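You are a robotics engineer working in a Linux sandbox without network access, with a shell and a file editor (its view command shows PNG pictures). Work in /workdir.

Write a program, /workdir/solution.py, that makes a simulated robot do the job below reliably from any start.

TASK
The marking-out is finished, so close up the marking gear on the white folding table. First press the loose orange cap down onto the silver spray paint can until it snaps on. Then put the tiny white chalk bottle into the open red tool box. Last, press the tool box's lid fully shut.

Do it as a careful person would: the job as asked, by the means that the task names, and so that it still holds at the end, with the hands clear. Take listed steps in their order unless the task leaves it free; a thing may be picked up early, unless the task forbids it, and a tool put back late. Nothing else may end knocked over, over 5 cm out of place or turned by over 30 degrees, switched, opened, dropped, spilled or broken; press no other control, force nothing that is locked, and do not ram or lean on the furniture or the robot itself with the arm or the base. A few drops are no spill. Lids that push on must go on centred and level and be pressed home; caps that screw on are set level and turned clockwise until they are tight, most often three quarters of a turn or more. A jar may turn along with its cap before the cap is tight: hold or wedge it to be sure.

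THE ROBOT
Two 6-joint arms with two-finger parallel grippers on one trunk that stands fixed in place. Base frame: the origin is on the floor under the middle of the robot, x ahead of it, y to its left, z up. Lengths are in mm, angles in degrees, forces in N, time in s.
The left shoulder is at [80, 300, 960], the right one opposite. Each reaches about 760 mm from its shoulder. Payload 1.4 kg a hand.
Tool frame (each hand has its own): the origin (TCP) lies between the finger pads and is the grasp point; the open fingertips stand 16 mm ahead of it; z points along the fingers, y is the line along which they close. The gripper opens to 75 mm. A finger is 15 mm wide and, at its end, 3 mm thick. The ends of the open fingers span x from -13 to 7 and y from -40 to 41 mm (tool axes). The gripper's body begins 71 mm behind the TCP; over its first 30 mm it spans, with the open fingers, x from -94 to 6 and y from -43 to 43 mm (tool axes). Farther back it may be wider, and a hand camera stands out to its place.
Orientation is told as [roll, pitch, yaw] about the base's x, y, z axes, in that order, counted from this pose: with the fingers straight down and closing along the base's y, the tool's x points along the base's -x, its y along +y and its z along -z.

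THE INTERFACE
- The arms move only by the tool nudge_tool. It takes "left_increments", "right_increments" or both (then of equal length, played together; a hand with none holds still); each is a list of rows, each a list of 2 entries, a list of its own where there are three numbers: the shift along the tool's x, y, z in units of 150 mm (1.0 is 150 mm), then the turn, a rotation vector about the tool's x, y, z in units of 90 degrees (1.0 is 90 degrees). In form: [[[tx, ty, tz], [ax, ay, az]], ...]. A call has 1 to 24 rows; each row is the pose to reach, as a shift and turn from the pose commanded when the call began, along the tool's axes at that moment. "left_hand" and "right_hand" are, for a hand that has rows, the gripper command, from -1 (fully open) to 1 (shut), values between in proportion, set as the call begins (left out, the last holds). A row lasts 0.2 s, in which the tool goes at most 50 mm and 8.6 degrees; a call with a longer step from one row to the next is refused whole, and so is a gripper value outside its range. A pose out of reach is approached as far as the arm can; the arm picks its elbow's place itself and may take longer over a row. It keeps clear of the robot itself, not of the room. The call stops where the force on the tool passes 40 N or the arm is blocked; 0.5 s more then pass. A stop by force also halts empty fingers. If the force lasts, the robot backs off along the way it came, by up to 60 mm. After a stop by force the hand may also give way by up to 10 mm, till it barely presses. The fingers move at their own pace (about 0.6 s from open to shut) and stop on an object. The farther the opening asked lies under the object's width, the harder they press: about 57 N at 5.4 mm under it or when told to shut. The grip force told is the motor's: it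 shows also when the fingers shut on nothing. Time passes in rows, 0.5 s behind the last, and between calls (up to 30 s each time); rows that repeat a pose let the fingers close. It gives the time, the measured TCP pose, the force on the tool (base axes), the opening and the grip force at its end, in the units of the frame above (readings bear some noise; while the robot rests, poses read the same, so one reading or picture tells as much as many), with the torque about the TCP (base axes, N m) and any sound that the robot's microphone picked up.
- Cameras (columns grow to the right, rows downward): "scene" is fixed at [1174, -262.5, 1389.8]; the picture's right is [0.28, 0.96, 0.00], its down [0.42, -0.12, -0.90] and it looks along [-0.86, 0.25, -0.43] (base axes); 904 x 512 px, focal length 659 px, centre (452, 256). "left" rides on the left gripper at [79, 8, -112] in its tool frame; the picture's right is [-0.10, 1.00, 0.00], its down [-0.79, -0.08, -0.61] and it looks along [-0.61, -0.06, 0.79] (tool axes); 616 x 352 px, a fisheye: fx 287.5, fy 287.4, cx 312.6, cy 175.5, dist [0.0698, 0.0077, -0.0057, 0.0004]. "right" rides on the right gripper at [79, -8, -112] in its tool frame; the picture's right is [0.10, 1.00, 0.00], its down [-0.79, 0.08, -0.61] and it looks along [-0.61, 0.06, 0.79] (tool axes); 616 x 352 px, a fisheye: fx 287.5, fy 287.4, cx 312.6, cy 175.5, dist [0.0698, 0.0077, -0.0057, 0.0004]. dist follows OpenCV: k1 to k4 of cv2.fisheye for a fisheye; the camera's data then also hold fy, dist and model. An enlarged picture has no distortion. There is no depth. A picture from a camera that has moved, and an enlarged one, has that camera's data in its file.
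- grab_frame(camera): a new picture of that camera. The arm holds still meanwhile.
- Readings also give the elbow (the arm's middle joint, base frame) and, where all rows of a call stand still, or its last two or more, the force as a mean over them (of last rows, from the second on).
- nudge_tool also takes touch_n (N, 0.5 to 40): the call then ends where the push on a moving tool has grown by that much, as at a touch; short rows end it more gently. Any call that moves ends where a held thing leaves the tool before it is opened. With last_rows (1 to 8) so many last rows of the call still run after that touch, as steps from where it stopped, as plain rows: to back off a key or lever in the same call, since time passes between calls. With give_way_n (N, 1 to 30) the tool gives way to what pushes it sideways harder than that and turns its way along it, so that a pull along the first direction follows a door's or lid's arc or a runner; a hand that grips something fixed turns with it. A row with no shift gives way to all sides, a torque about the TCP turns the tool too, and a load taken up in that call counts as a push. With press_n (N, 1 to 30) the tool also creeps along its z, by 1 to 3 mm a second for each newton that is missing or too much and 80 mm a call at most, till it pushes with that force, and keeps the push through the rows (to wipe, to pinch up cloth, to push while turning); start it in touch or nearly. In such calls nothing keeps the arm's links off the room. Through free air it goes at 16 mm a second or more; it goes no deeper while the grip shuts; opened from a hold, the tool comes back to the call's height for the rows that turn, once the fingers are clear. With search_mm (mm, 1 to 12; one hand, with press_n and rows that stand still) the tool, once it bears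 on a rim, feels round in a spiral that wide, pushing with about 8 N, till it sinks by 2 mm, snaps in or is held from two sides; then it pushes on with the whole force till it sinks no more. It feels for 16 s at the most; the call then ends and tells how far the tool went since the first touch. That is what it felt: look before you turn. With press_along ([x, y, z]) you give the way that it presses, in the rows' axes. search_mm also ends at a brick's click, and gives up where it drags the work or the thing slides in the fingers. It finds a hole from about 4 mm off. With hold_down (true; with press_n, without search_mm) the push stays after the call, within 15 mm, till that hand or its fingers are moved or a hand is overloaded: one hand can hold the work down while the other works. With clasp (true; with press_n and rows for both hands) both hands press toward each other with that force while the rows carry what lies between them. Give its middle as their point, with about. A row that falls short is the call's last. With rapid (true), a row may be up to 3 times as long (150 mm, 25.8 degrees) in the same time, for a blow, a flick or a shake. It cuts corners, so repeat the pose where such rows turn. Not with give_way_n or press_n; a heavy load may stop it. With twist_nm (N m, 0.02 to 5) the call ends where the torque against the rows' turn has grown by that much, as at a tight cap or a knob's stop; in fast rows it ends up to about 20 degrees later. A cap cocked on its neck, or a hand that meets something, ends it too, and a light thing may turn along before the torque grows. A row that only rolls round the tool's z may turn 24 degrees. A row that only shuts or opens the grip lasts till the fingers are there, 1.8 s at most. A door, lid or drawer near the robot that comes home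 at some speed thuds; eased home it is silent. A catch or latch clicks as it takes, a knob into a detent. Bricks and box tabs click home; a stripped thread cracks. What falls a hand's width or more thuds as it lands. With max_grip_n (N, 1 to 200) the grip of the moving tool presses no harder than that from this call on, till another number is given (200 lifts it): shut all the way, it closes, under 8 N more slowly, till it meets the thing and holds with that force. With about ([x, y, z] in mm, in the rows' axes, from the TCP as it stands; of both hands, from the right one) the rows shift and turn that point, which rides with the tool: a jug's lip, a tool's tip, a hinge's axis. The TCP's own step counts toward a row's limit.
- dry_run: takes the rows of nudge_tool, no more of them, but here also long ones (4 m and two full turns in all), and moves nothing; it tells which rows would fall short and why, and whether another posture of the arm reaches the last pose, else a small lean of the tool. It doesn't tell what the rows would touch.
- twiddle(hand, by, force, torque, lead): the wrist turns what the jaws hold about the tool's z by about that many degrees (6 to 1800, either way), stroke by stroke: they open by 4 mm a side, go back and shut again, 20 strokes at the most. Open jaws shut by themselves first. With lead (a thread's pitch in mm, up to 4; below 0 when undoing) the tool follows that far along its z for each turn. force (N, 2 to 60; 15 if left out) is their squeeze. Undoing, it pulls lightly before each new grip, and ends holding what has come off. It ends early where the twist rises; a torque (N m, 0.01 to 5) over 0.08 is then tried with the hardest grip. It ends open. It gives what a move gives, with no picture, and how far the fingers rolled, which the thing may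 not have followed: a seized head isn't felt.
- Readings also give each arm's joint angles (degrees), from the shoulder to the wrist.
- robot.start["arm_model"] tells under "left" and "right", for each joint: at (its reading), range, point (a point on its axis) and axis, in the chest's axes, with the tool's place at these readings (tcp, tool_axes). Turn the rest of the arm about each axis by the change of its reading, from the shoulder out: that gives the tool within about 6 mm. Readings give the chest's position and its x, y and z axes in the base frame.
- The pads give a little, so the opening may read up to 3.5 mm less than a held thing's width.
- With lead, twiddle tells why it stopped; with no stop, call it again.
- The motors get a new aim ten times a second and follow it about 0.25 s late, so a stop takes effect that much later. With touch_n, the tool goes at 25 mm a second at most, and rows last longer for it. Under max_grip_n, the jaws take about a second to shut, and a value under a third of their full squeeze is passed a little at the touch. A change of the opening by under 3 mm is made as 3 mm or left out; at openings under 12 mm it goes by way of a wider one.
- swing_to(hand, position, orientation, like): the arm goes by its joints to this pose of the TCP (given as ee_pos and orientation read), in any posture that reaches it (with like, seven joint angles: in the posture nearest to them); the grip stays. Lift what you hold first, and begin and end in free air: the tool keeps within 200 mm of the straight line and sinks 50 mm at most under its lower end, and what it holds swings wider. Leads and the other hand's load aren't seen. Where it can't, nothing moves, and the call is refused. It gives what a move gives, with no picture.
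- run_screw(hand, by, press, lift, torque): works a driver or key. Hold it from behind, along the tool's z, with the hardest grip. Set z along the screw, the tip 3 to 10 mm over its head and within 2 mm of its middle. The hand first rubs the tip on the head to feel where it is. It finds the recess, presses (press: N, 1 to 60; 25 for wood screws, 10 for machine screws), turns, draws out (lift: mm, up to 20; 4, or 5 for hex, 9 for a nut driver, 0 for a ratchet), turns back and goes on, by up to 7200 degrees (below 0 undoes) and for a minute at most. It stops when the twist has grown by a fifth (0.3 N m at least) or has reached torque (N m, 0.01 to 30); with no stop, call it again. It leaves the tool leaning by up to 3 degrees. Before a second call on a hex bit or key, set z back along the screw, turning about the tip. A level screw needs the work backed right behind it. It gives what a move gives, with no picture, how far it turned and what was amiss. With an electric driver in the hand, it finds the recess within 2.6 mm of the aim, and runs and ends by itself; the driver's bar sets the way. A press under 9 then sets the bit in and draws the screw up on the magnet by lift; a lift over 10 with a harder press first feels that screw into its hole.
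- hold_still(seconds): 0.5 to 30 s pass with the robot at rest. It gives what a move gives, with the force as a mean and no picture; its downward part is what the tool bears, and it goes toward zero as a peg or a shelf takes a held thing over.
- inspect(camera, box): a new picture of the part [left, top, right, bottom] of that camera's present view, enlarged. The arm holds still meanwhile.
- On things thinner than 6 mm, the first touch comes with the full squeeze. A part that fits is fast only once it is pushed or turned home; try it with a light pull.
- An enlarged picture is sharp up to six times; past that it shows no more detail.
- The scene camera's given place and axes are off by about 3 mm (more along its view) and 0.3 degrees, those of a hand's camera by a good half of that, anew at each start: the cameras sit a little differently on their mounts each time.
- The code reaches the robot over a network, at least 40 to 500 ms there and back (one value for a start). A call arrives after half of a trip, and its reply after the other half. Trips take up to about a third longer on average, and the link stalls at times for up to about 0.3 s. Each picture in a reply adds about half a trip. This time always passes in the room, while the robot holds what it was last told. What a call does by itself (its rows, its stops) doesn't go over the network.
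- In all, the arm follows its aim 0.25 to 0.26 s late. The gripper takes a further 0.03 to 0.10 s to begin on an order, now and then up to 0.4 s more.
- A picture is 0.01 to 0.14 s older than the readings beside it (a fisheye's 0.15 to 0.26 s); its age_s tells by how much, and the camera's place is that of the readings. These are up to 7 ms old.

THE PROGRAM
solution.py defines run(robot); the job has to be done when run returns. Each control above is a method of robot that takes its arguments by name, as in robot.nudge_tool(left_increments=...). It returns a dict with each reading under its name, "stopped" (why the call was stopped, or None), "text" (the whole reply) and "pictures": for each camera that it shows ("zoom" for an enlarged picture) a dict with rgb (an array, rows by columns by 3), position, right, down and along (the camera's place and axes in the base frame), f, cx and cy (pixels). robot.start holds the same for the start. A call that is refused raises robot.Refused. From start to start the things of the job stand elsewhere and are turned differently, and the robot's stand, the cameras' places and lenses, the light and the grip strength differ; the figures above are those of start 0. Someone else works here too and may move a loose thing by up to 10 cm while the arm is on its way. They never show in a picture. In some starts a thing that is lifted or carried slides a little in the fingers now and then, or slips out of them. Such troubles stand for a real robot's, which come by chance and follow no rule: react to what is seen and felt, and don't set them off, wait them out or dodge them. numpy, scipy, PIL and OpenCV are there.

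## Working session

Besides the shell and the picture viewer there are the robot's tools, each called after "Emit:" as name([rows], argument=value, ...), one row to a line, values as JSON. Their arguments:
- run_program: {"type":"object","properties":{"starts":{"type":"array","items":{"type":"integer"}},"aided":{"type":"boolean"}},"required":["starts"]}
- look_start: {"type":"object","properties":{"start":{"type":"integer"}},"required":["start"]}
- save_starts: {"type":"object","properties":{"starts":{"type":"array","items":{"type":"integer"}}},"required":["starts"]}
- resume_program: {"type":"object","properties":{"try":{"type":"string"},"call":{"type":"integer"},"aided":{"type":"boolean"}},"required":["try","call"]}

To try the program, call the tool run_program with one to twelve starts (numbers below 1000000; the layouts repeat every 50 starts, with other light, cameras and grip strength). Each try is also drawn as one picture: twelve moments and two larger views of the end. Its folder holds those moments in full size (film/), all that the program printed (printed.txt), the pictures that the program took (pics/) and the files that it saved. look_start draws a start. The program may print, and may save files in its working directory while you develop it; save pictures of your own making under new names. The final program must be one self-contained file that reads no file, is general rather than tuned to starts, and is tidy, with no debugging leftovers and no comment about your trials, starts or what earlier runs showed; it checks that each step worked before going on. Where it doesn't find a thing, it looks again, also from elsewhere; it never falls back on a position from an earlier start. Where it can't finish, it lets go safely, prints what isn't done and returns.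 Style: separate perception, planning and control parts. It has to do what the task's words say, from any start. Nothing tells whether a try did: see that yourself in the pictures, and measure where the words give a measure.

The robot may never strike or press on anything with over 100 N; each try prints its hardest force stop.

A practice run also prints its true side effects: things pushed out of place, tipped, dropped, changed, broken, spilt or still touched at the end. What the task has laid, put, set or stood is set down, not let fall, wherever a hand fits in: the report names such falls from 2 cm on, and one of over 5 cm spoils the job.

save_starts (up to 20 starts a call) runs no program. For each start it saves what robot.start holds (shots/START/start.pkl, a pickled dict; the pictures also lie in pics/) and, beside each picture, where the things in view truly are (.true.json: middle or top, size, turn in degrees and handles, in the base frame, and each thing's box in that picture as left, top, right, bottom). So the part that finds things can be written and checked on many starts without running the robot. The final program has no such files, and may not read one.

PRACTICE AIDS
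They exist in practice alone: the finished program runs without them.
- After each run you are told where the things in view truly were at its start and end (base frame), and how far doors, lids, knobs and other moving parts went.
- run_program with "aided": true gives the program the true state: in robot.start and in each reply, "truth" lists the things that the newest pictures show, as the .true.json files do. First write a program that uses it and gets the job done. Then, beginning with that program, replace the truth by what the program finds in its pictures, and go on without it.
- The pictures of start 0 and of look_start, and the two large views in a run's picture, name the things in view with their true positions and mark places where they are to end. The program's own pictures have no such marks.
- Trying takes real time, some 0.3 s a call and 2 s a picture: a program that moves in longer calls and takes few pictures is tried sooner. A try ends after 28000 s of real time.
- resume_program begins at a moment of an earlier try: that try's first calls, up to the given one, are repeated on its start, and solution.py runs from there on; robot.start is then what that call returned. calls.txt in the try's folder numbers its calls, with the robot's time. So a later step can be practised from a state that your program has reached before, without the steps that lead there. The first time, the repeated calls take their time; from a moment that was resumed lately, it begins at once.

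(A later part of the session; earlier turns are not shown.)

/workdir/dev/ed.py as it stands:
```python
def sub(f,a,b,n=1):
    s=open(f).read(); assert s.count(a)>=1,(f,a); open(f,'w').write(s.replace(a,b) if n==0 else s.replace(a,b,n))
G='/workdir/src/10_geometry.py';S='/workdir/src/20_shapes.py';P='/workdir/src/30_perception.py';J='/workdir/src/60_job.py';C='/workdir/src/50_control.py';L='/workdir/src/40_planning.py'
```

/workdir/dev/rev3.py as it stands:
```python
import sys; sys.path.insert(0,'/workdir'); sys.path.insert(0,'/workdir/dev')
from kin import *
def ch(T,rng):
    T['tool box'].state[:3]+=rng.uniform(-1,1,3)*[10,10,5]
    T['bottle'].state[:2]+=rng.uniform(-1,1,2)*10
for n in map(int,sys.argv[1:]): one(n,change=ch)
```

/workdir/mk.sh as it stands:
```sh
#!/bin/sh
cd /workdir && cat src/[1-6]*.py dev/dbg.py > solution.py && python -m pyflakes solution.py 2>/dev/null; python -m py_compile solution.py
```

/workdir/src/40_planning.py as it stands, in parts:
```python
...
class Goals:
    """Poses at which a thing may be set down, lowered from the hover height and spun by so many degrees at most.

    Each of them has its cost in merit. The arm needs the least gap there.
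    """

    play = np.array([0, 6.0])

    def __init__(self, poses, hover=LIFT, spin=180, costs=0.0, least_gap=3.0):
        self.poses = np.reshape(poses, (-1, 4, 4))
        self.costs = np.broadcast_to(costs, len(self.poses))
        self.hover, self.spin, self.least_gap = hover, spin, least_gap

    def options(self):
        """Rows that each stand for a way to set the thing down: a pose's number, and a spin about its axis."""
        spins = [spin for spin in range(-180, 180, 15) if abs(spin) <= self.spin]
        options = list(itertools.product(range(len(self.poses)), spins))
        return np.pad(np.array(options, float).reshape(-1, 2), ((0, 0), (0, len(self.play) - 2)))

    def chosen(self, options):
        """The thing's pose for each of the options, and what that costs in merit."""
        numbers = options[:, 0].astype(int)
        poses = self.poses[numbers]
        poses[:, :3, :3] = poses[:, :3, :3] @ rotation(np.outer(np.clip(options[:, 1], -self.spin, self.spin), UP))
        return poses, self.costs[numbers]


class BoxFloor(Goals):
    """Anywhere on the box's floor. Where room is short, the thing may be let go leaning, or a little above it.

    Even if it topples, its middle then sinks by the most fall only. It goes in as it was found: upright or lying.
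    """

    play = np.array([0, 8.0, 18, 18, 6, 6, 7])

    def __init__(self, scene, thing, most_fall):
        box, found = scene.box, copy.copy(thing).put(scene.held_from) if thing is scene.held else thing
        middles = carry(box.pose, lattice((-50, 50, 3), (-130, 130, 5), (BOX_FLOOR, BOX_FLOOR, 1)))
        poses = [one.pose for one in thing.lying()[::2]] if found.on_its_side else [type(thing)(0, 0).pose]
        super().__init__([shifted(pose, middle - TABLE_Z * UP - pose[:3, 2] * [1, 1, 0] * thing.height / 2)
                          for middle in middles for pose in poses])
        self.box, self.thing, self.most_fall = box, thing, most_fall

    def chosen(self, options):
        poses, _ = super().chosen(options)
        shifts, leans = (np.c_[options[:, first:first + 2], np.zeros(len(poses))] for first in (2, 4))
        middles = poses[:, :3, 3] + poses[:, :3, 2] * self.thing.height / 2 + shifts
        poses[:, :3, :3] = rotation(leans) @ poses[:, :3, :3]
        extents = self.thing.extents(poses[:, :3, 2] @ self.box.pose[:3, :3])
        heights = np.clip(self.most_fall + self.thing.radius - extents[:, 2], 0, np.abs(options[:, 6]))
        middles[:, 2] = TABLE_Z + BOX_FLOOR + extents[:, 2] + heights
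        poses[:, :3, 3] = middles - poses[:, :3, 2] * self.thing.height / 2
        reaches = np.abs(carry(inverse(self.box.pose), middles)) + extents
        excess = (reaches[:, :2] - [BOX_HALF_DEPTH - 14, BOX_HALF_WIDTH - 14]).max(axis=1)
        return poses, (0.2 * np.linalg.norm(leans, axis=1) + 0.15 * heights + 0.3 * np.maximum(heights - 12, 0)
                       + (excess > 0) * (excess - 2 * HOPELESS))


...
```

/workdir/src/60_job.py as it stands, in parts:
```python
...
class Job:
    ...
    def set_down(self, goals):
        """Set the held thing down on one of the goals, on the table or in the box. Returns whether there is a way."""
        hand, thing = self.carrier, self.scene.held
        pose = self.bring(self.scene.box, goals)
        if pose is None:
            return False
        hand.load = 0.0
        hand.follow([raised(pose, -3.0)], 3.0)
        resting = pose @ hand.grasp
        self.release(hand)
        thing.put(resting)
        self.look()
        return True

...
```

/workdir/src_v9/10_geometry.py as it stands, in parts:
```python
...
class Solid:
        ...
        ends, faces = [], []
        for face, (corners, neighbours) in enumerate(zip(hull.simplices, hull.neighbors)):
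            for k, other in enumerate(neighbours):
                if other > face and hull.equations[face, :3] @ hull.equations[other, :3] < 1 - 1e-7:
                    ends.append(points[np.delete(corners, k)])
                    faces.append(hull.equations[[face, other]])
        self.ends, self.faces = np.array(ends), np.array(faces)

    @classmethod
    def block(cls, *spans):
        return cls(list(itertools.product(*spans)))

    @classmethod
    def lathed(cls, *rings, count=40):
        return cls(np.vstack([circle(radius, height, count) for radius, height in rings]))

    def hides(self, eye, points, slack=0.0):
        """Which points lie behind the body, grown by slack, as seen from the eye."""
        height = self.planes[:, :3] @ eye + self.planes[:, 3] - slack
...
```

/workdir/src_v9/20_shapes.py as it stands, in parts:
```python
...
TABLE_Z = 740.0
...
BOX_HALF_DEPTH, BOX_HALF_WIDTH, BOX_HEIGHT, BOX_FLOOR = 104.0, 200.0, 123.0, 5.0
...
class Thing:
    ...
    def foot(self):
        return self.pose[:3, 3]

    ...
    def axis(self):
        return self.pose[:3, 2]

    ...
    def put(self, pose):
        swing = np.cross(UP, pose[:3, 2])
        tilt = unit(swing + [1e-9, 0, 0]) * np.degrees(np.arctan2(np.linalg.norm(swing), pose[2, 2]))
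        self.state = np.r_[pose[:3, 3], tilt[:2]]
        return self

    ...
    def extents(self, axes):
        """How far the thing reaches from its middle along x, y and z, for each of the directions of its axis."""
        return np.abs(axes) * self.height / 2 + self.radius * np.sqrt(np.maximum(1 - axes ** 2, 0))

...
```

```bash
cd /workdir; python - <<'E'
import sys; sys.path.insert(0,'dev')
from ed import *
sub(S,'''    @classmethod
    def lying(cls):
''','''    def rest_on(self, floor):
        """Let go just above a level floor and leaning only a little, the thing rocks back onto its foot."""
        if self.axis[2] > 0.96:
            self.state[2:] = floor, 0, 0

    @classmethod
    def lying(cls):
''')
sub(L,'''    play = np.array([0, 6.0])
''','''    floor, play = TABLE_Z, np.array([0, 6.0])
''')
sub(L,'''    play = np.array([0, 8.0, 18, 18, 6, 6, 7])
''','''    floor, play = TABLE_Z + BOX_FLOOR, np.array([0, 8.0, 18, 18, 6, 6, 7])
''')
sub(L,"middles[:, 2] = TABLE_Z + BOX_FLOOR + extents[:, 2] + heights","middles[:, 2] = self.floor + extents[:, 2] + heights")
sub(J,'''        thing.put(resting)
''','''        thing.put(resting).rest_on(goals.floor)
''')
E
./mk.sh; cd dev;  (OMP_NUM_THREADS=1 python kin.py 2 52 | cut -c1-700 > /tmp/k1.txt &); OMP_NUM_THREADS=1 python rev3.py 102 109 159 | cut -c1-700; sleep 5; cat /tmp/k1.txt
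```

```text
102 46s rows 576 l16/h145 r14/h145 P8(z0,t0) l30/h38 r21/h38 P27(z166,t0) l-200/h42 r-200/h42 l-200/h67 r-200/h67 l14/h67 r-0/h67 P20(z8,t1) l-736 r-804 l21 r25 l32 r33 l29/h145 r33/h145 P33(z0,t0) [(8.8, 50, 'l', [594, -68, 842]), (4.8, 41, 'l', [260, 325, 1065])]
109 112s rows 429 l28/h145 r27/h145 P29(z0,t0) l30/h38 r14/h38 P29(z166,t0) l-200/h42 r-200/h42 l-200/h67 r6/h67 l-200/h67 r12/h67 P11(z15,t1) l-886 r-882 l-256 r16 l26 r29 [(12.3, 48, 'r', [614, -157, 851]), (16.7, 32, 'r', [407, -69, 957])]
159 79s rows 435 l30/h145 r28/h145 P32(z0,t0) l30/h38 r18/h38 P30(z166,t0) l-200/h42 r-200/h42 l-200/h67 r13/h67 l-200/h67 r16/h67 P15(z15,t5) l-887 r-872 l-256 r12 l25 r30 []
2 76s rows 699 l14/h145 r16/h145 P-229(z0,t0) P-0(z2,t4) l17/h145 r16/h145 P19(z0,t0) l16/h38 r25/h38 P26(z166,t0) l10/h42 r-200/h42 l15/h67 r8/h67 l14/h67 r2/h67 P18(z19,t28) l-784 r-805 l20 r25 l32 r33 l29/h145 r33/h145 P33(z0,t0) [(7.3, 52, 'l', [562, 17, 845])] cap_can: the can could not be brought to its place as it was held
52 58s rows 582 l14/h145 r16/h145 P19(z0,t0) l16/h38 r25/h38 P24(z166,t0) l10/h42 r-200/h42 l15/h67 r8/h67 l14/h67 r2/h67 P18(z18,t25) l-784 r-805 l20 r25 l32 r33 l29/h145 r33/h145 P32(z0,t0) [(6.0, 53, 'l', [560, 18, 844])]
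```

Emit:
run_program(starts=[209,202,309,302,359,214], aided=true)

```text
start 209: the program ran to its end; ended at 481 s after 305 calls; force stops 0; side effects: none; picture: runs/047_start209/film.png
truly, at the start (base frame, mm): marking paint can middle [443.0, 15.0, 842.0], turned -1.0 degrees; chalk bottle middle [397.0, -60.0, 777.0], turned -163.0 degrees; tool box middle [666.0, -36.0, 801.0], turned 83.0 degrees; tool box lid middle [492.0, -16.0, 957.0], turned to 105.0 degrees (shut 0.0, open 105.0); delivery note middle [520.0, 340.0, 740.0], its own corners [[446.0, 181.0, 740.0], [652.0, 225.0, 740.0], [594.0, 499.0, 740.0], [388.0, 455.0, 740.0]], 100% lying open; marking paint cap middle [360.0, 100.0, 768.0], turned 0.0 degrees; white screw carton middle [572.0, -515.0, 875.0], turned -4.0 degrees; travel mug lid middle [700.0, 465.0, 938.0], turned 0.0 degrees; travel mug middle [700.0, 465.0, 833.0], turned 0.0 degrees
truly, at the end (base frame, mm): marking paint can middle [432.0, 31.0, 842.0], turned -2.0 degrees; tool box middle [682.0, -32.0, 801.0], turned 84.0 degrees; tool box lid middle [683.0, -33.0, 907.0], turned to -0.0 degrees (shut 0.0, open 105.0); marking paint cap middle [433.0, 32.0, 934.0], turned 29.0 degrees; delivery note middle [520.0, 340.0, 740.0], its own corners [[446.0, 181.0, 740.0], [652.0, 225.0, 740.0], [594.0, 499.0, 740.0], [388.0, 455.0, 740.0]], 100% lying open; white screw carton middle [572.0, -515.0, 875.0], turned -4.0 degrees
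truly, parts that move: tool box lid turns from 0 (shut) to 105 (open) degrees: 105 at the start, -0 to 105 on the way, -0 at the end; site radio volume dial turns from 0 (shut) to 120 (open) degrees: 0 at the start, 0 to 0 on the way, 0 at the end; orange carton back flap turns from 0 (shut) to 200 (open) degrees: 118 at the start, 118 to 118 on the way, 118 at the end; site radio tuning dial turns from 0 (shut) to 180 (open) degrees: 0 at the start, 0 to 0 on the way, 0 at the end
shut_lid: the right hand was stopped: stopped in row 5 (right hand): the held thing left the tool; the commanded pose is now the measured one

start 202: the program ran to its end; ended at 443 s after 253 calls; force stops 0; side effects: chalk bottle was let fall 3 cm into its place; picture: runs/047_start202/film.png
truly, at the start (base frame, mm): marking paint can middle [345.0, 56.0, 842.0], turned -84.0 degrees; chalk bottle middle [392.0, -140.0, 777.0], turned -44.0 degrees; tool box middle [568.0, -98.0, 801.0], turned 91.0 degrees; tool box lid middle [393.0, -101.0, 957.0], turned to 105.0 degrees (shut 0.0, open 105.0); delivery note middle [420.0, 290.0, 740.0], its own corners [[346.0, 131.0, 740.0], [552.0, 175.0, 740.0], [494.0, 449.0, 740.0], [288.0, 405.0, 740.0]], 100% lying open; travel mug lid middle [600.0, 415.0, 938.0], turned 0.0 degrees; travel mug middle [600.0, 415.0, 833.0], turned 0.0 degrees; marking paint cap middle [260.0, 50.0, 768.0], turned 0.0 degrees; screw box middle [530.0, -510.0, 775.0], turned -4.0 degrees; screw box middle [412.0, -510.0, 775.0], turned -4.0 degrees; site radio volume dial middle [814.0, -267.0, 838.0], turned to 0.0 degrees (shut 0.0, open 120.0); white screw carton middle [472.0, -565.0, 875.0], turned -4.0 degrees; site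 radio middle [850.0, -197.0, 782.0], turned 0.0 degrees; folding plan table middle [578.0, 617.0, 370.0], turned 0.0 degrees; mobile phone middle [830.0, -20.0, 744.0], turned 75.0 degrees; site radio tuning dial middle [886.0, -267.0, 838.0], turned to 0.0 degrees (shut 0.0, open 180.0)
truly, at the end (base frame, mm): marking paint can middle [336.0, 74.0, 842.0], turned -73.0 degrees; tool box middle [580.0, -96.0, 801.0], turned 92.0 degrees; tool box lid middle [581.0, -96.0, 907.0], turned to -0.0 degrees (shut 0.0, open 105.0); marking paint cap middle [336.0, 74.0, 933.0], turned -89.0 degrees; delivery note middle [419.0, 286.0, 740.0], its own corners [[346.0, 127.0, 740.0], [551.0, 172.0, 740.0], [492.0, 446.0, 740.0], [287.0, 401.0, 740.0]], 100% lying open; screw box middle [412.0, -510.0, 775.0], turned -4.0 degrees; travel mug lid middle [600.0, 415.0, 938.0], turned 0.0 degrees; white screw carton middle [472.0, -565.0, 875.0], turned -4.0 degrees; travel mug middle [600.0, 415.0, 833.0], turned 0.0 degrees; screw box middle [530.0, -510.0, 775.0], turned -4.0 degrees
truly, parts that move: tool box lid turns from 0 (shut) to 105 (open) degrees: 105 at the start, 0 to 105 on the way, -0 at the end; site radio volume dial turns from 0 (shut) to 120 (open) degrees: 0 at the start, 0 to 0 on the way, 0 at the end; site radio tuning dial turns from 0 (shut) to 180 (open) degrees: 0 at the start, 0 to 0 on the way, 0 at the end; orange carton back flap turns from 0 (shut) to 200 (open) degrees: 118 at the start, 118 to 118 on the way, 118 at the end

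start 309: the program ran to its end; ended at 411 s after 223 calls; force stops 0; side effects: none; picture: runs/047_start309/film.png
truly, at the start (base frame, mm): marking paint can middle [443.0, 15.0, 842.0], turned -1.0 degrees; chalk bottle middle [397.0, -60.0, 777.0], turned -163.0 degrees; tool box middle [666.0, -36.0, 801.0], turned 83.0 degrees; tool box lid middle [492.0, -16.0, 957.0], turned to 105.0 degrees (shut 0.0, open 105.0); delivery note middle [520.0, 340.0, 740.0], its own corners [[446.0, 181.0, 740.0], [652.0, 225.0, 740.0], [594.0, 499.0, 740.0], [388.0, 455.0, 740.0]], 100% lying open; marking paint cap middle [360.0, 100.0, 768.0], turned 0.0 degrees; white screw carton middle [572.0, -515.0, 875.0], turned -4.0 degrees; travel mug lid middle [700.0, 465.0, 938.0], turned 0.0 degrees; travel mug middle [700.0, 465.0, 833.0], turned 0.0 degrees
truly, at the end (base frame, mm): marking paint can middle [403.0, 33.0, 842.0], turned 0.0 degrees; tool box middle [676.0, -33.0, 801.0], turned 84.0 degrees; tool box lid middle [677.0, -33.0, 907.0], turned to -0.0 degrees (shut 0.0, open 105.0); marking paint cap middle [403.0, 33.0, 933.0], turned 46.0 degrees; delivery note middle [520.0, 340.0, 740.0], its own corners [[446.0, 181.0, 740.0], [652.0, 225.0, 740.0], [594.0, 499.0, 740.0], [388.0, 455.0, 740.0]], 100% lying open; white screw carton middle [572.0, -515.0, 875.0], turned -4.0 degrees
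truly, parts that move: tool box lid turns from 0 (shut) to 105 (open) degrees: 105 at the start, -0 to 105 on the way, -0 at the end; site radio volume dial turns from 0 (shut) to 120 (open) degrees: 0 at the start, 0 to 0 on the way, 0 at the end; site radio tuning dial turns from 0 (shut) to 180 (open) degrees: 0 at the start, 0 to 0 on the way, 0 at the end; orange carton back flap turns from 0 (shut) to 200 (open) degrees: 118 at the start, 118 to 118 on the way, 118 at the end
shut_lid: the right hand was stopped: stopped in row 6 (right hand): the held thing left the tool; the commanded pose is now the measured one

start 302: the program ran to its end; ended at 361 s after 159 calls; force stops 1, the hardest at 40 N; side effects: marking can tipped; marking can was pushed out of place; marking can/cap is still touched; picture: runs/047_start302/film.png
truly, at the start (base frame, mm): marking paint can middle [345.0, 56.0, 842.0], turned -84.0 degrees; chalk bottle middle [392.0, -140.0, 777.0], turned -44.0 degrees; tool box middle [568.0, -98.0, 801.0], turned 91.0 degrees; tool box lid middle [393.0, -101.0, 957.0], turned to 105.0 degrees (shut 0.0, open 105.0); delivery note middle [420.0, 290.0, 740.0], its own corners [[346.0, 131.0, 740.0], [552.0, 175.0, 740.0], [494.0, 449.0, 740.0], [288.0, 405.0, 740.0]], 100% lying open; travel mug lid middle [600.0, 415.0, 938.0], turned 0.0 degrees; travel mug middle [600.0, 415.0, 833.0], turned 0.0 degrees; marking paint cap middle [260.0, 50.0, 768.0], turned 0.0 degrees; screw box middle [530.0, -510.0, 775.0], turned -4.0 degrees; site radio volume dial middle [814.0, -267.0, 838.0], turned to 0.0 degrees (shut 0.0, open 120.0); screw box middle [412.0, -510.0, 775.0], turned -4.0 degrees; white screw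 carton middle [472.0, -565.0, 875.0], turned -4.0 degrees; site radio middle [850.0, -197.0, 782.0], turned 0.0 degrees; site radio tuning dial middle [886.0, -267.0, 838.0], turned to 0.0 degrees (shut 0.0, open 180.0); folding plan table middle [578.0, 617.0, 370.0], turned 0.0 degrees; mobile phone middle [830.0, -20.0, 744.0], turned 75.0 degrees
truly, at the end (base frame, mm): marking paint can middle [303.0, -37.0, 773.0], turned 1.0 degrees; chalk bottle middle [392.0, -140.0, 777.0], turned -44.0 degrees; tool box middle [570.0, -102.0, 801.0], turned 91.0 degrees; tool box lid middle [395.0, -105.0, 957.0], turned to 105.0 degrees (shut 0.0, open 105.0); marking paint cap middle [272.0, 318.0, 1058.0], turned -108.0 degrees; delivery note middle [420.0, 290.0, 740.0], its own corners [[346.0, 131.0, 740.0], [552.0, 175.0, 740.0], [494.0, 449.0, 740.0], [288.0, 405.0, 740.0]], 100% lying open; screw box middle [412.0, -510.0, 775.0], turned -4.0 degrees; travel mug lid middle [600.0, 415.0, 938.0], turned 0.0 degrees; white screw carton middle [472.0, -565.0, 875.0], turned -4.0 degrees; travel mug middle [600.0, 415.0, 833.0], turned 0.0 degrees; screw box middle [530.0, -510.0, 775.0], turned -4.0 degrees; screw box middle [412.0, -630.0, 775.0], turned -4.0 degrees
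truly, parts that move: tool box lid turns from 0 (shut) to 105 (open) degrees: 105 at the start, 105 to 105 on the way, 105 at the end; site radio volume dial turns from 0 (shut) to 120 (open) degrees: 0 at the start, 0 to 0 on the way, 0 at the end; site radio tuning dial turns from 0 (shut) to 180 (open) degrees: 0 at the start, 0 to 0 on the way, 0 at the end; orange carton back flap turns from 0 (shut) to 200 (open) degrees: 118 at the start, 118 to 118 on the way, 118 at the end
cap_can: the right hand was stopped: stopped in row 8 (right hand): the held thing left the tool; the commanded pose is now the measured one
cap_can: the right hand was stopped: stopped in row 13 (right hand): the held thing left the tool; the commanded pose is now the measured one
cap_can: the left hand is held up by something
cap_can: the left hand is held up by something
cap_can: the left hand is held up by something
cap_can: the left hand is held up by something
Stopped: it went wrong too often. Not done: press the cap onto the can; put the chalk bottle into the tool box; press the lid shut; leave the can in its place.

start 359: the program ran to its end; ended at 386 s after 113 calls; force stops 0; side effects: marking can tipped; marking can on the floor; marking can was pushed out of place; marking can was dropped, not set down; picture: runs/047_start359/film.png
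truly, at the start (base frame, mm): marking paint can middle [443.0, 15.0, 842.0], turned -1.0 degrees; chalk bottle middle [397.0, -60.0, 777.0], turned -163.0 degrees; tool box middle [666.0, -36.0, 801.0], turned 83.0 degrees; tool box lid middle [492.0, -16.0, 957.0], turned to 105.0 degrees (shut 0.0, open 105.0); delivery note middle [520.0, 340.0, 740.0], its own corners [[446.0, 181.0, 740.0], [652.0, 225.0, 740.0], [594.0, 499.0, 740.0], [388.0, 455.0, 740.0]], 100% lying open; marking paint cap middle [360.0, 100.0, 768.0], turned 0.0 degrees; white screw carton middle [572.0, -515.0, 875.0], turned -4.0 degrees; travel mug lid middle [700.0, 465.0, 938.0], turned 0.0 degrees; travel mug middle [700.0, 465.0, 833.0], turned 0.0 degrees
truly, at the end (base frame, mm): marking paint can middle [419.0, 166.0, 33.0], turned 107.0 degrees; chalk bottle middle [397.0, -60.0, 777.0], turned -163.0 degrees; tool box middle [666.0, -36.0, 801.0], turned 84.0 degrees; tool box lid middle [492.0, -16.0, 957.0], turned to 105.0 degrees (shut 0.0, open 105.0); marking paint cap middle [315.0, 136.0, 768.0], turned 52.0 degrees; delivery note middle [520.0, 340.0, 740.0], its own corners [[446.0, 181.0, 740.0], [652.0, 225.0, 740.0], [594.0, 499.0, 740.0], [388.0, 455.0, 740.0]], 100% lying open; white screw carton middle [572.0, -515.0, 875.0], turned -4.0 degrees
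truly, parts that move: tool box lid turns from 0 (shut) to 105 (open) degrees: 105 at the start, 105 to 105 on the way, 105 at the end
cap_can: the left hand was stopped: stopped in row 7 (left hand): the held thing left the tool; the commanded pose is now the measured one
cap_can: there is no way to bring the cap onto the can
cap_can: the left hand was stopped: stopped in row 2 (left hand): the held thing left the tool; the commanded pose is now the measured one
cap_can: there is no way to bring the cap onto the can
cap_can: there is no way to bring the cap onto the can
cap_can: there is no way to bring the cap onto the can
Stopped: it went wrong too often. Not done: press the cap onto the can; put the chalk bottle into the tool box; press the lid shut; leave the can in its place.

start 214: the program ran to its end; ended at 248 s after 152 calls; force stops 0; side effects: none; picture: runs/047_start214/film.png
truly, at the start (base frame, mm): marking paint can middle [406.0, 48.0, 842.0], turned 39.0 degrees; chalk bottle middle [433.0, -54.0, 777.0], turned -133.0 degrees; tool box middle [580.0, -90.0, 801.0], turned -90.0 degrees; tool box lid middle [755.0, -90.0, 957.0], turned to 105.0 degrees (shut 0.0, open 105.0); delivery note middle [470.0, 290.0, 740.0], its own corners [[396.0, 131.0, 740.0], [602.0, 175.0, 740.0], [544.0, 449.0, 740.0], [338.0, 405.0, 740.0]], 100% lying open; travel mug lid middle [650.0, 415.0, 938.0], turned 0.0 degrees; travel mug middle [650.0, 415.0, 833.0], turned 0.0 degrees; marking paint cap middle [310.0, 50.0, 768.0], turned 0.0 degrees; white screw carton middle [522.0, -565.0, 875.0], turned -4.0 degrees; folding plan table middle [628.0, 617.0, 370.0], turned 0.0 degrees
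truly, at the end (base frame, mm): marking paint can middle [406.0, 48.0, 842.0], turned 39.0 degrees; tool box middle [580.0, -90.0, 801.0], turned -90.0 degrees; tool box lid middle [579.0, -90.0, 907.0], turned to -0.0 degrees (shut 0.0, open 105.0); marking paint cap middle [406.0, 48.0, 933.0], turned 16.0 degrees; delivery note middle [470.0, 290.0, 740.0], its own corners [[396.0, 131.0, 740.0], [602.0, 175.0, 740.0], [544.0, 449.0, 740.0], [338.0, 405.0, 740.0]], 100% lying open; travel mug lid middle [650.0, 415.0, 938.0], turned 0.0 degrees; white screw carton middle [522.0, -565.0, 875.0], turned -4.0 degrees
truly, parts that move: tool box lid turns from 0 (shut) to 105 (open) degrees: 105 at the start, -0 to 105 on the way, -0 at the end; orange carton back flap turns from 0 (shut) to 200 (open) degrees: 118 at the start, 118 to 118 on the way, 118 at the end; site radio tuning dial turns from 0 (shut) to 180 (open) degrees: 0 at the start, 0 to 0 on the way, 0 at the end; site radio volume dial turns from 0 (shut) to 120 (open) degrees: 0 at the start, 0 to 0 on the way, 0 at the end
```

View /workdir/runs/047_start302/film.png

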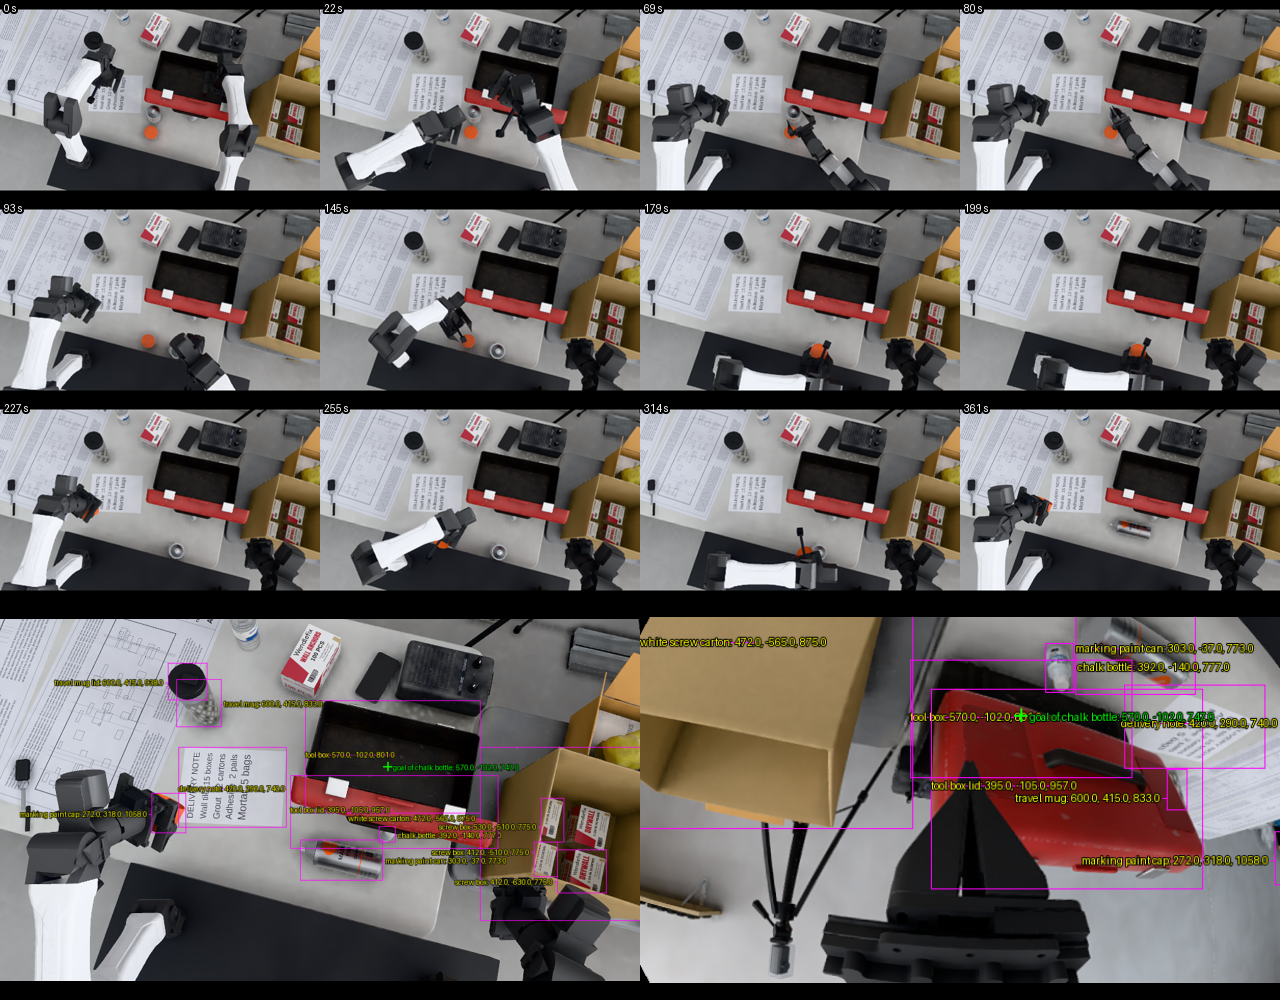

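View /workdir/runs/047_start359/film.png

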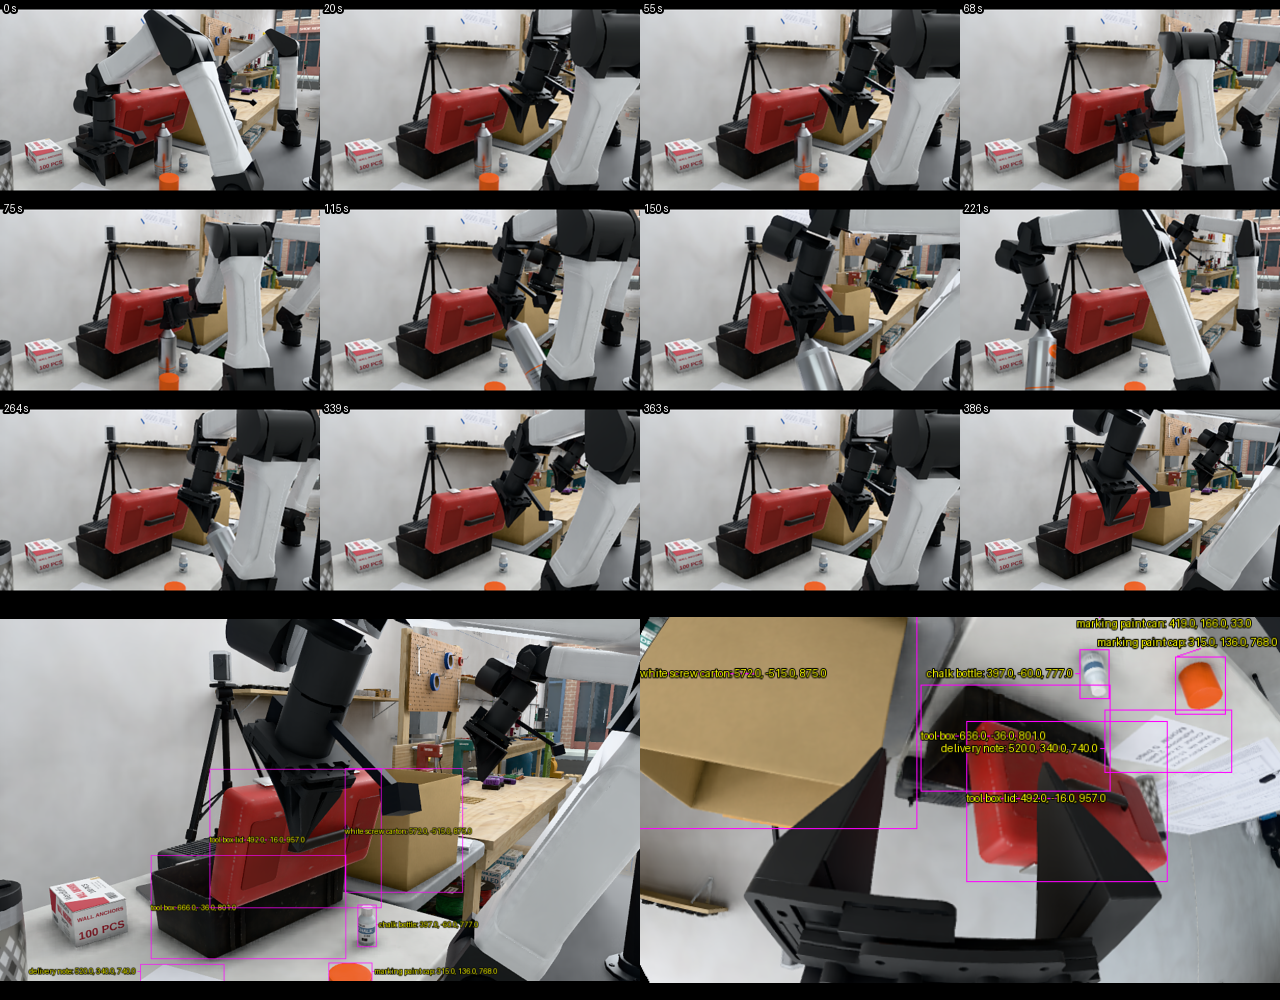

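```bash
cd /workdir; cat dev/s.sh; cat dev/dbg.py; ls runs/047_start359; cut -c1-220 runs/047_start359/calls.txt | sed -n 1,70p
```

```text
#!/bin/sh
# s.sh RUN a b regex
awk -v a=$2 -v b=$3 '{n=substr($1,2)+0; if(n>=a&&n<=b) print}' /workdir/runs/$1/debug.txt | grep -E "${4:-.}" | sed 's/  */ /g; s/\[ /[/g' | cut -c1-${5:-190}

import pickle as _pickle, time as _time
np.set_printoptions(precision=1,suppress=True,linewidth=200)
LOG=[];TRUTH={};_F=open('debug.txt','w');_T0=_time.time();SNAPS=[];CAL={}
NAMES={'cap':'marking paint cap','can':'marking paint can','bottle':'chalk bottle','tool box':'tool box'}
def _w(*a): print(f"[{len(LOG)} {_time.process_time():.0f}s]",*a,file=_F,flush=True)
_call=Link.call
def _logged(self,name,**a):
    r=_call(self,name,**a)
    for t in r.get('truth',[]) or []: TRUTH[t['name']]=t
    LOG.append((name,{k:(v if 'increments' not in k else [len(v),v[-1]]) for k,v in a.items()},dict(r)))
    if r.get('heard') or r.get('stopped'): _w('EVENT',r.get('heard'),r.get('stopped'))
    for k in('left_hand','right_hand'):
        if k in a: _w('grip',k,round(a[k],2),r[k[:-4]+'grip_width'],r[k[:-4]+'finger_force'],r[k[:-4]+'ee_pos'])
    return r
Link.call=_logged
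def DBG(tag,*a):
    if tag in('box','found','check','held','joint'):
        thing,found,views,scene=a
        if found is None: return _w(tag,thing.name,None)
        t=TRUTH.get(NAMES[thing.name]);mid=found.middle if thing.name!='tool box' else found.foot+[0,0,61]
        if isinstance(thing,CappedCan): mid=found.foot+[0,0,102.5]
        ev=[evidence(v,found,scene.standing()+scene.carried() if tag!='held' else ()) for v in views]
        _w(tag,thing.name,found.state,'err',mid-t['centre'] if t else '',' '.join(f"{e/max(s,.01):.2f}({s:.1f})" for e,s in ev),*([f'{apart(v.correction()@frame(v.pivot),frame(v.pivot))[0]:.0f}/{apart(v.correction(),np.eye(4))[1]:.1f}'+('!' if v.doubt is v.calibration.first_doubt else '') for v in views] if thing.name=='tool box' else []))
        if tag=='joint' and thing.name=='cap' and t and 'marking paint can' in TRUTH: _w('   relative err',(mid-t['centre'])-(scene.can.middle-TRUTH['marking paint can']['centre']),'true off',np.array(t['centre'])-TRUTH['marking paint can']['centre'])
        SNAPS.append((len(LOG),tag,thing.name,found.state.copy(),[(v.assumed,v.correction()) for v in views])); CAL[len(LOG)]=([v.state.copy() for v in views],[type(t).__name__ for t in scene.things])
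    elif tag=='plan':
        def f(x):
            if isinstance(x,np.ndarray): return f"{x[:3,3]} z{x[:3,2].round(2).tolist()}"
            if isinstance(x,LidPlan): return f(x.gripped[0])+f(x.gripped[-1])+f(x.loose[-1])
            return x
        _w(tag,a[0],a[1],*map(f,a[2]))
    else: _w(tag,*a)
_print=print
_run=run
def run(robot):
    for t in robot.start.get('truth',[]): TRUTH[t['name']]=t
    try: _run(robot)
    finally: _pickle.dump((dict(robot.start),LOG),open('log.pkl','wb'));_pickle.dump(SNAPS,open('snaps.pkl','wb'));_pickle.dump(CAL,open('cal.pkl','wb'));_w('end')
cal.pkl
calls.txt
debug.txt
film
film.png
log.pkl
pics
printed.txt
snaps.pkl
solution.py
1 14.9 s nudge_tool
2 16.9 s nudge_tool
3 19.5 s nudge_tool
4 20.3 s nudge_tool
5 22.4 s nudge_tool
6 22.4 s inspect
7 22.6 s grab_frame
8 22.7 s grab_frame
9 54.6 s nudge_tool
10 55.4 s nudge_tool
11 57.8 s nudge_tool
12 58.7 s nudge_tool
13 58.8 s inspect
14 58.9 s grab_frame
15 59.0 s grab_frame
16 62.6 s nudge_tool
17 63.4 s nudge_tool
18 63.5 s inspect
19 63.6 s grab_frame
20 63.7 s grab_frame
21 67.6 s nudge_tool
22 68.4 s nudge_tool
23 69.1 s nudge_tool
24 69.9 s nudge_tool
25 71.1 s nudge_tool
26 74.8 s nudge_tool
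27 74.8 s inspect
28 75.0 s grab_frame
29 75.0 s grab_frame
30 79.2 s nudge_tool
31 80.0 s nudge_tool
32 82.2 s nudge_tool
33 83.0 s nudge_tool
34 83.1 s inspect
35 83.2 s grab_frame
36 83.3 s grab_frame
37 114.9 s nudge_tool
38 115.7 s nudge_tool
39 117.2 s nudge_tool
40 118.0 s nudge_tool
41 118.1 s inspect
42 118.2 s grab_frame
43 118.3 s grab_frame
44 150.3 s nudge_tool
45 151.3 s nudge_tool
46 152.8 s nudge_tool
47 153.5 s nudge_tool
48 153.6 s inspect
49 153.7 s grab_frame
50 153.8 s grab_frame
51 186.6 s nudge_tool
52 187.4 s nudge_tool
53 189.9 s nudge_tool
54 190.7 s nudge_tool
55 190.9 s inspect
56 191.0 s grab_frame
57 191.1 s grab_frame
58 221.2 s inspect
59 221.4 s grab_frame
60 221.5 s grab_frame
61 223.7 s nudge_tool
62 227.1 s nudge_tool
63 228.4 s nudge_tool
64 231.5 s nudge_tool
65 232.4 s nudge_tool
66 232.5 s inspect
67 232.6 s grab_frame
68 232.7 s grab_frame
69 264.3 s nudge_tool
70 265.9 s nudge_tool
```

```bash
cd /workdir; dev/s.sh 047_start359 0 113 'EVENT|grip|plan|place|held|found' 200 | head -50; echo; dev/s.sh 047_start302 0 160 'EVENT|grip|plan|place|held|found' 200 | head -70
```

```text
[0 13s] found tool box [675.8 -45. 173.4 105. ] err [9.8 -9. 0. ] 0.64(0.6) 0.78(0.2) 0.50(0.2) 2/0.4! 16/5.4 22/4.5
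[8 22s] found cap [362.2 98. 740. 0. 0. ] err [2.2 -2. 0. ] 1.08(0.6) 1.05(1.0) 0.63(1.0)
[8 31s] found can [443.8 12.9 740. 0. 0. ] err [0.8 -2.1 0.5] 0.60(0.9) 0.55(1.0) 0.43(0.8)
[8 42s] found bottle [398.3 -63.1 740. 0. 0. ] err [1.3 -3.1 0.5] 0.52(1.0) 0.47(0.5) 0.58(1.0)
[8 44s] plan left [30.6] Grip(height=145, shallow=0, opening=75.0, force=40, back=60, up=0) [443.3 12.1 885. ] z[0.89, -0.16, -0.42]
[8 45s] plan right [29.4] Grip(height=145, shallow=0, opening=75.0, force=40, back=60, up=0) [443.3 12.1 885. ] z[0.9, -0.08, -0.42]
[10 45s] grip left_hand -1.0 75.0 0.1 [198.7, 155.2, 1015.8]
[25 50s] grip left_hand 1.0 65.1 38.6 [446.0, 15.9, 878.9]
[26 50s] EVENT None stopped in row 7 (left hand): the held thing left the tool; the commanded pose is now the measured one
[36 63s] found cap [316.3 133.2 740. 0. 0. ] err [1.3 -2.8 0. ] 1.01(0.4) 0.21(0.9) 1.07(1.0)
[36 149s] found can [416.3 -310.6 773. 6.3 98.6] err [223.4 -610.1 -199.6] 0.25(0.8) 0.16(0.4) 0.36(1.0)
[43 157s] found cap [316.7 132.4 740. 0. 0. ] err [1.7 -3.6 0. ] 1.01(0.4) 0.01(0.7) 1.04(1.0)
[43 227s] found can [329.6 -323.8 773. 89.4 17.4] err [153.3 -601.4 -186.9] 0.34(1.0) 0.33(1.0) 0.26(0.4)
[50 292s] found can [306. -259.2 773. 82.3 25.1] err [173.9 -719. -180.9] 0.26(0.9) 0.23(1.0) 0.00(0.0)
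[57 306s] found tool box [672. -44.2 173.3 105. ] err [6. -8.2 0. ] 0.71(0.9) 0.46(0.7) 0.58(0.9) 0/0.0 6/1.1 10/1.2
[57 357s] found can [694.4 -356.6 773. 0.2 88.1] err [362.8 -730.9 -150.6] 0.00(0.0) 0.00(0.0) 0.41(1.0)
[57 358s] plan left [-200.0] Grip(height=145, shallow=0, opening=75.0, force=40, back=60, up=0) None
[57 358s] plan right [-200.0] Grip(height=145, shallow=0, opening=75.0, force=40, back=60, up=0) None
[68 374s] found cap [316.1 133.2 740. 0. 0. ] err [1.1 -2.8 0. ] 1.00(0.4) 0.01(0.9) 1.04(1.0)
[68 383s] found can [579.5 -304.7 773. -0. 85.2] err [543.7 -473.7 -176.4] -0.33(0.1) -0.07(0.1) 0.33(1.0)
[68 471s] found can [424. -310.6 773. 5.3 98. ] err [387.3 -485. -199.6] 0.18(0.7) 0.26(1.0) 0.39(1.0)
[70 472s] EVENT None stopped in row 2 (left hand): the held thing left the tool; the commanded pose is now the measured one
[74 474s] EVENT thud None
[80 564s] found can [454.2 -439.3 773. 87.3 -10.2] err [23.4 -707. 743.8] 0.34(1.0) 0.24(0.7) -0.00(0.1)
[87 643s] found can [325.2 -316.9 773. 90.1 23.9] err [-67.5 -581.8 734.3] 0.26(1.0) 0.41(1.0) 0.00(0.0)
[87 645s] plan left [-200.0] Grip(height=145, shallow=0, opening=75.0, force=40, back=60, up=0) None
[87 645s] plan right [-200.0] Grip(height=145, shallow=0, opening=75.0, force=40, back=60, up=0) None
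[97 661s] found can [307.5 -270.2 773. 97.8 13.3] err [-97.8 -536.6 724.5] 0.53(1.0) 0.37(1.0) 0.47(0.4)
[97 663s] plan left [-200.0] Grip(height=145, shallow=0, opening=75.0, force=40, back=60, up=0) None
[97 663s] plan right [-200.0] Grip(height=145, shallow=0, opening=75.0, force=40, back=60, up=0) None
[106 675s] found can [307.8 -259.2 773. 101.7 23.7] err [-88.6 -521.9 714.5] 0.52(1.0) 0.46(1.0) 0.26(0.4)
[106 676s] plan left [-200.0] Grip(height=145, shallow=0, opening=75.0, force=40, back=60, up=0) None
[106 676s] plan right [-200.0] Grip(height=145, shallow=0, opening=75.0, force=40, back=60, up=0) None

[0 10s] found tool box [573.9 -101.7 181.1 105. ] err [5.9 -3.7 0. ] 0.99(0.7) 0.68(0.4) 0.00(0.0) 4/0.6! 7/2.7 0/0.0
[9 19s] found cap [266.4 47.4 740. 0. 0. ] err [6.4 -2.6 0. ] 1.08(1.0) 1.02(1.0) 1.06(1.0)
[9 30s] found can [348.9 53.9 740. 0. 0. ] err [3.9 -2.1 0.5] 0.62(1.0) 0.50(0.6) 0.55(0.8)
[9 40s] found bottle [394.6 -142.1 740. 0. 0. ] err [2.6 -2.1 0.5] 0.45(0.5) 0.40(1.0) 0.60(1.0)
[9 46s] plan left [15.5] Grip(height=145, shallow=0, opening=75.0, force=40, back=60, up=0) [348.7 54.2 885. ] z[0.66, 0.24, -0.71]
[9 47s] plan right [17.8] Grip(height=145, shallow=0, opening=75.0, force=40, back=60, up=0) [348.7 54.2 885. ] z[0.7, 0.7, -0.17]
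[11 47s] grip right_hand -1.0 75.0 0.0 [199.4, -141.2, 1009.1]
[24 53s] grip right_hand 1.0 65.0 40.7 [347.8, 63.4, 887.7]
[25 53s] EVENT None stopped in row 8 (right hand): the held thing left the tool; the commanded pose is now the measured one
[30 55s] EVENT None stopped in row 13 (right hand): the held thing left the tool; the commanded pose is now the measured one
[33 61s] found cap [218.2 51.8 740. 0. 0. ] err [2.2 -0.2 0. ] 1.05(1.0) 0.97(1.0) 1.04(0.6)
[40 125s] found can [208.2 -90.4 740. 0. 0. ] err [3.2 -1.4 0.5] 0.72(0.8) 0.55(0.9) 0.52(1.0)
[40 143s] plan left [15.6] Grip(height=38, shallow=0, opening=75.0, force=40, back=60, up=0) [219.1 51.5 778. ] z[-0.27, -0.32, -0.91]
[40 153s] plan right [14.1] Grip(height=38, shallow=0, opening=75.0, force=40, back=60, up=0) [219.1 51.5 778. ] z[-0.06, -0.06, -1.0]
[42 153s] grip left_hand -1.0 75.0 0.1 [335.8, 226.5, 1009.4]
[47 161s] found bottle [394.4 -142.6 740. 0. 0. ] err [2.4 -2.6 0.5] 0.40(0.5) 0.42(1.0) 0.58(1.0)
[60 165s] grip left_hand 1.0 66.4 36.7 [215.0, 47.3, 784.4]
[64 167s] held cap [220.6 57.4 761.4 -1.1 1.5] err [3.4 -1. 1.4] 0.80(0.9)
[64 171s] place 15.8 [[-0.6 -0.8 0. 208.1]
[70 175s] held cap [208.1 -91.4 964.5 0.6 0.3] err [5.2 -2.7 2.5] 0.80(0.8)
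[75 177s] held cap [208.3 -90.7 933.1 0.4 -0. ] err [5.3 -2.9 3.1] 0.81(0.8)
[81 179s] held cap [207.3 -90. 910.5 0. -0.1] err [5.3 -3. 3.5] 0.83(0.8)
[96 181s] held cap [211.6 -87.9 907. 0.9 -0.5] err [9.3 -2.3 2. ] 0.88(0.9)
[104 190s] found can [207.9 -87.3 740. 0. 0. ] err [2.9 -1.3 0.5] 0.75(0.9) 0.53(1.0) 0.53(1.0)
[104 191s] held cap [292.6 304.8 970.1 -16. -33. ] err [3.5 -0.9 1.6] 0.88(0.9)
[104 194s] place -5.7 [[-0.6 -0.8 0. 207.9]
[111 196s] held cap [220.4 -82.8 940.3 1.5 -6.3] err [-1.7 -0.5 2.1] 0.91(0.9)
[118 198s] held cap [234.6 -81.4 920.5 2.8 2.2] err [6.6 0.3 1.4] 0.93(0.9)
[127 210s] found can [205.5 -97.9 740. 0. 0. ] err [3.5 -0.9 0.5] 0.85(1.0) 0.45(1.0) 0.54(0.9)
[127 212s] held cap [215.2 137.7 954.5 -4.7 -22.2] err [-3.4 -5. -5.7] 0.96(0.9)
[127 216s] place -0.1 [[-0.8 -0.6 0. 205.5]
[135 218s] held cap [173.8 -60.6 916.6 9.8 15.1] err [11. 2.6 -2.8] 0.96(0.9)
[143 222s] held cap [208.7 140.8 953.6 -4.9 -20.7] err [-3.2 -5.8 -0.3] 0.98(0.9)
[143 227s] place -5.5 [[-0.8 -0.6 0. 205.5]
[150 229s] held cap [175.3 -53.2 921. 13.1 14.3] err [12.2 1.5 1.4] 0.95(0.9)
[150 230s] place 24.0 [[-0.8 0.6 0. 314.5]
[152 230s] EVENT None stopped in row 1 (left hand): the force on the tool passed its limit at 40 N (the readings are from after the stop); the commanded pose is now the measured one
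[152 231s] place 21.1 [[-0.8 0.6 0. 314.5]
[157 239s] found can [288.9 -114.8 740. 0. 0. ] err [-14.1 -77.8 69.5] 0.18(0.7) 0.00(0.0) 0.13(0.8)
[157 239s] held cap [313.3 105.8 760.4 0.9 -1.8] err [0.4 14.4 -5.6] 0.52(0.9)
[157 241s] place -337.3 [[-0.8 -0.6 0. 274.2]
[157 242s] place -337.7 [[1. -0.2 0. 219.2]
```

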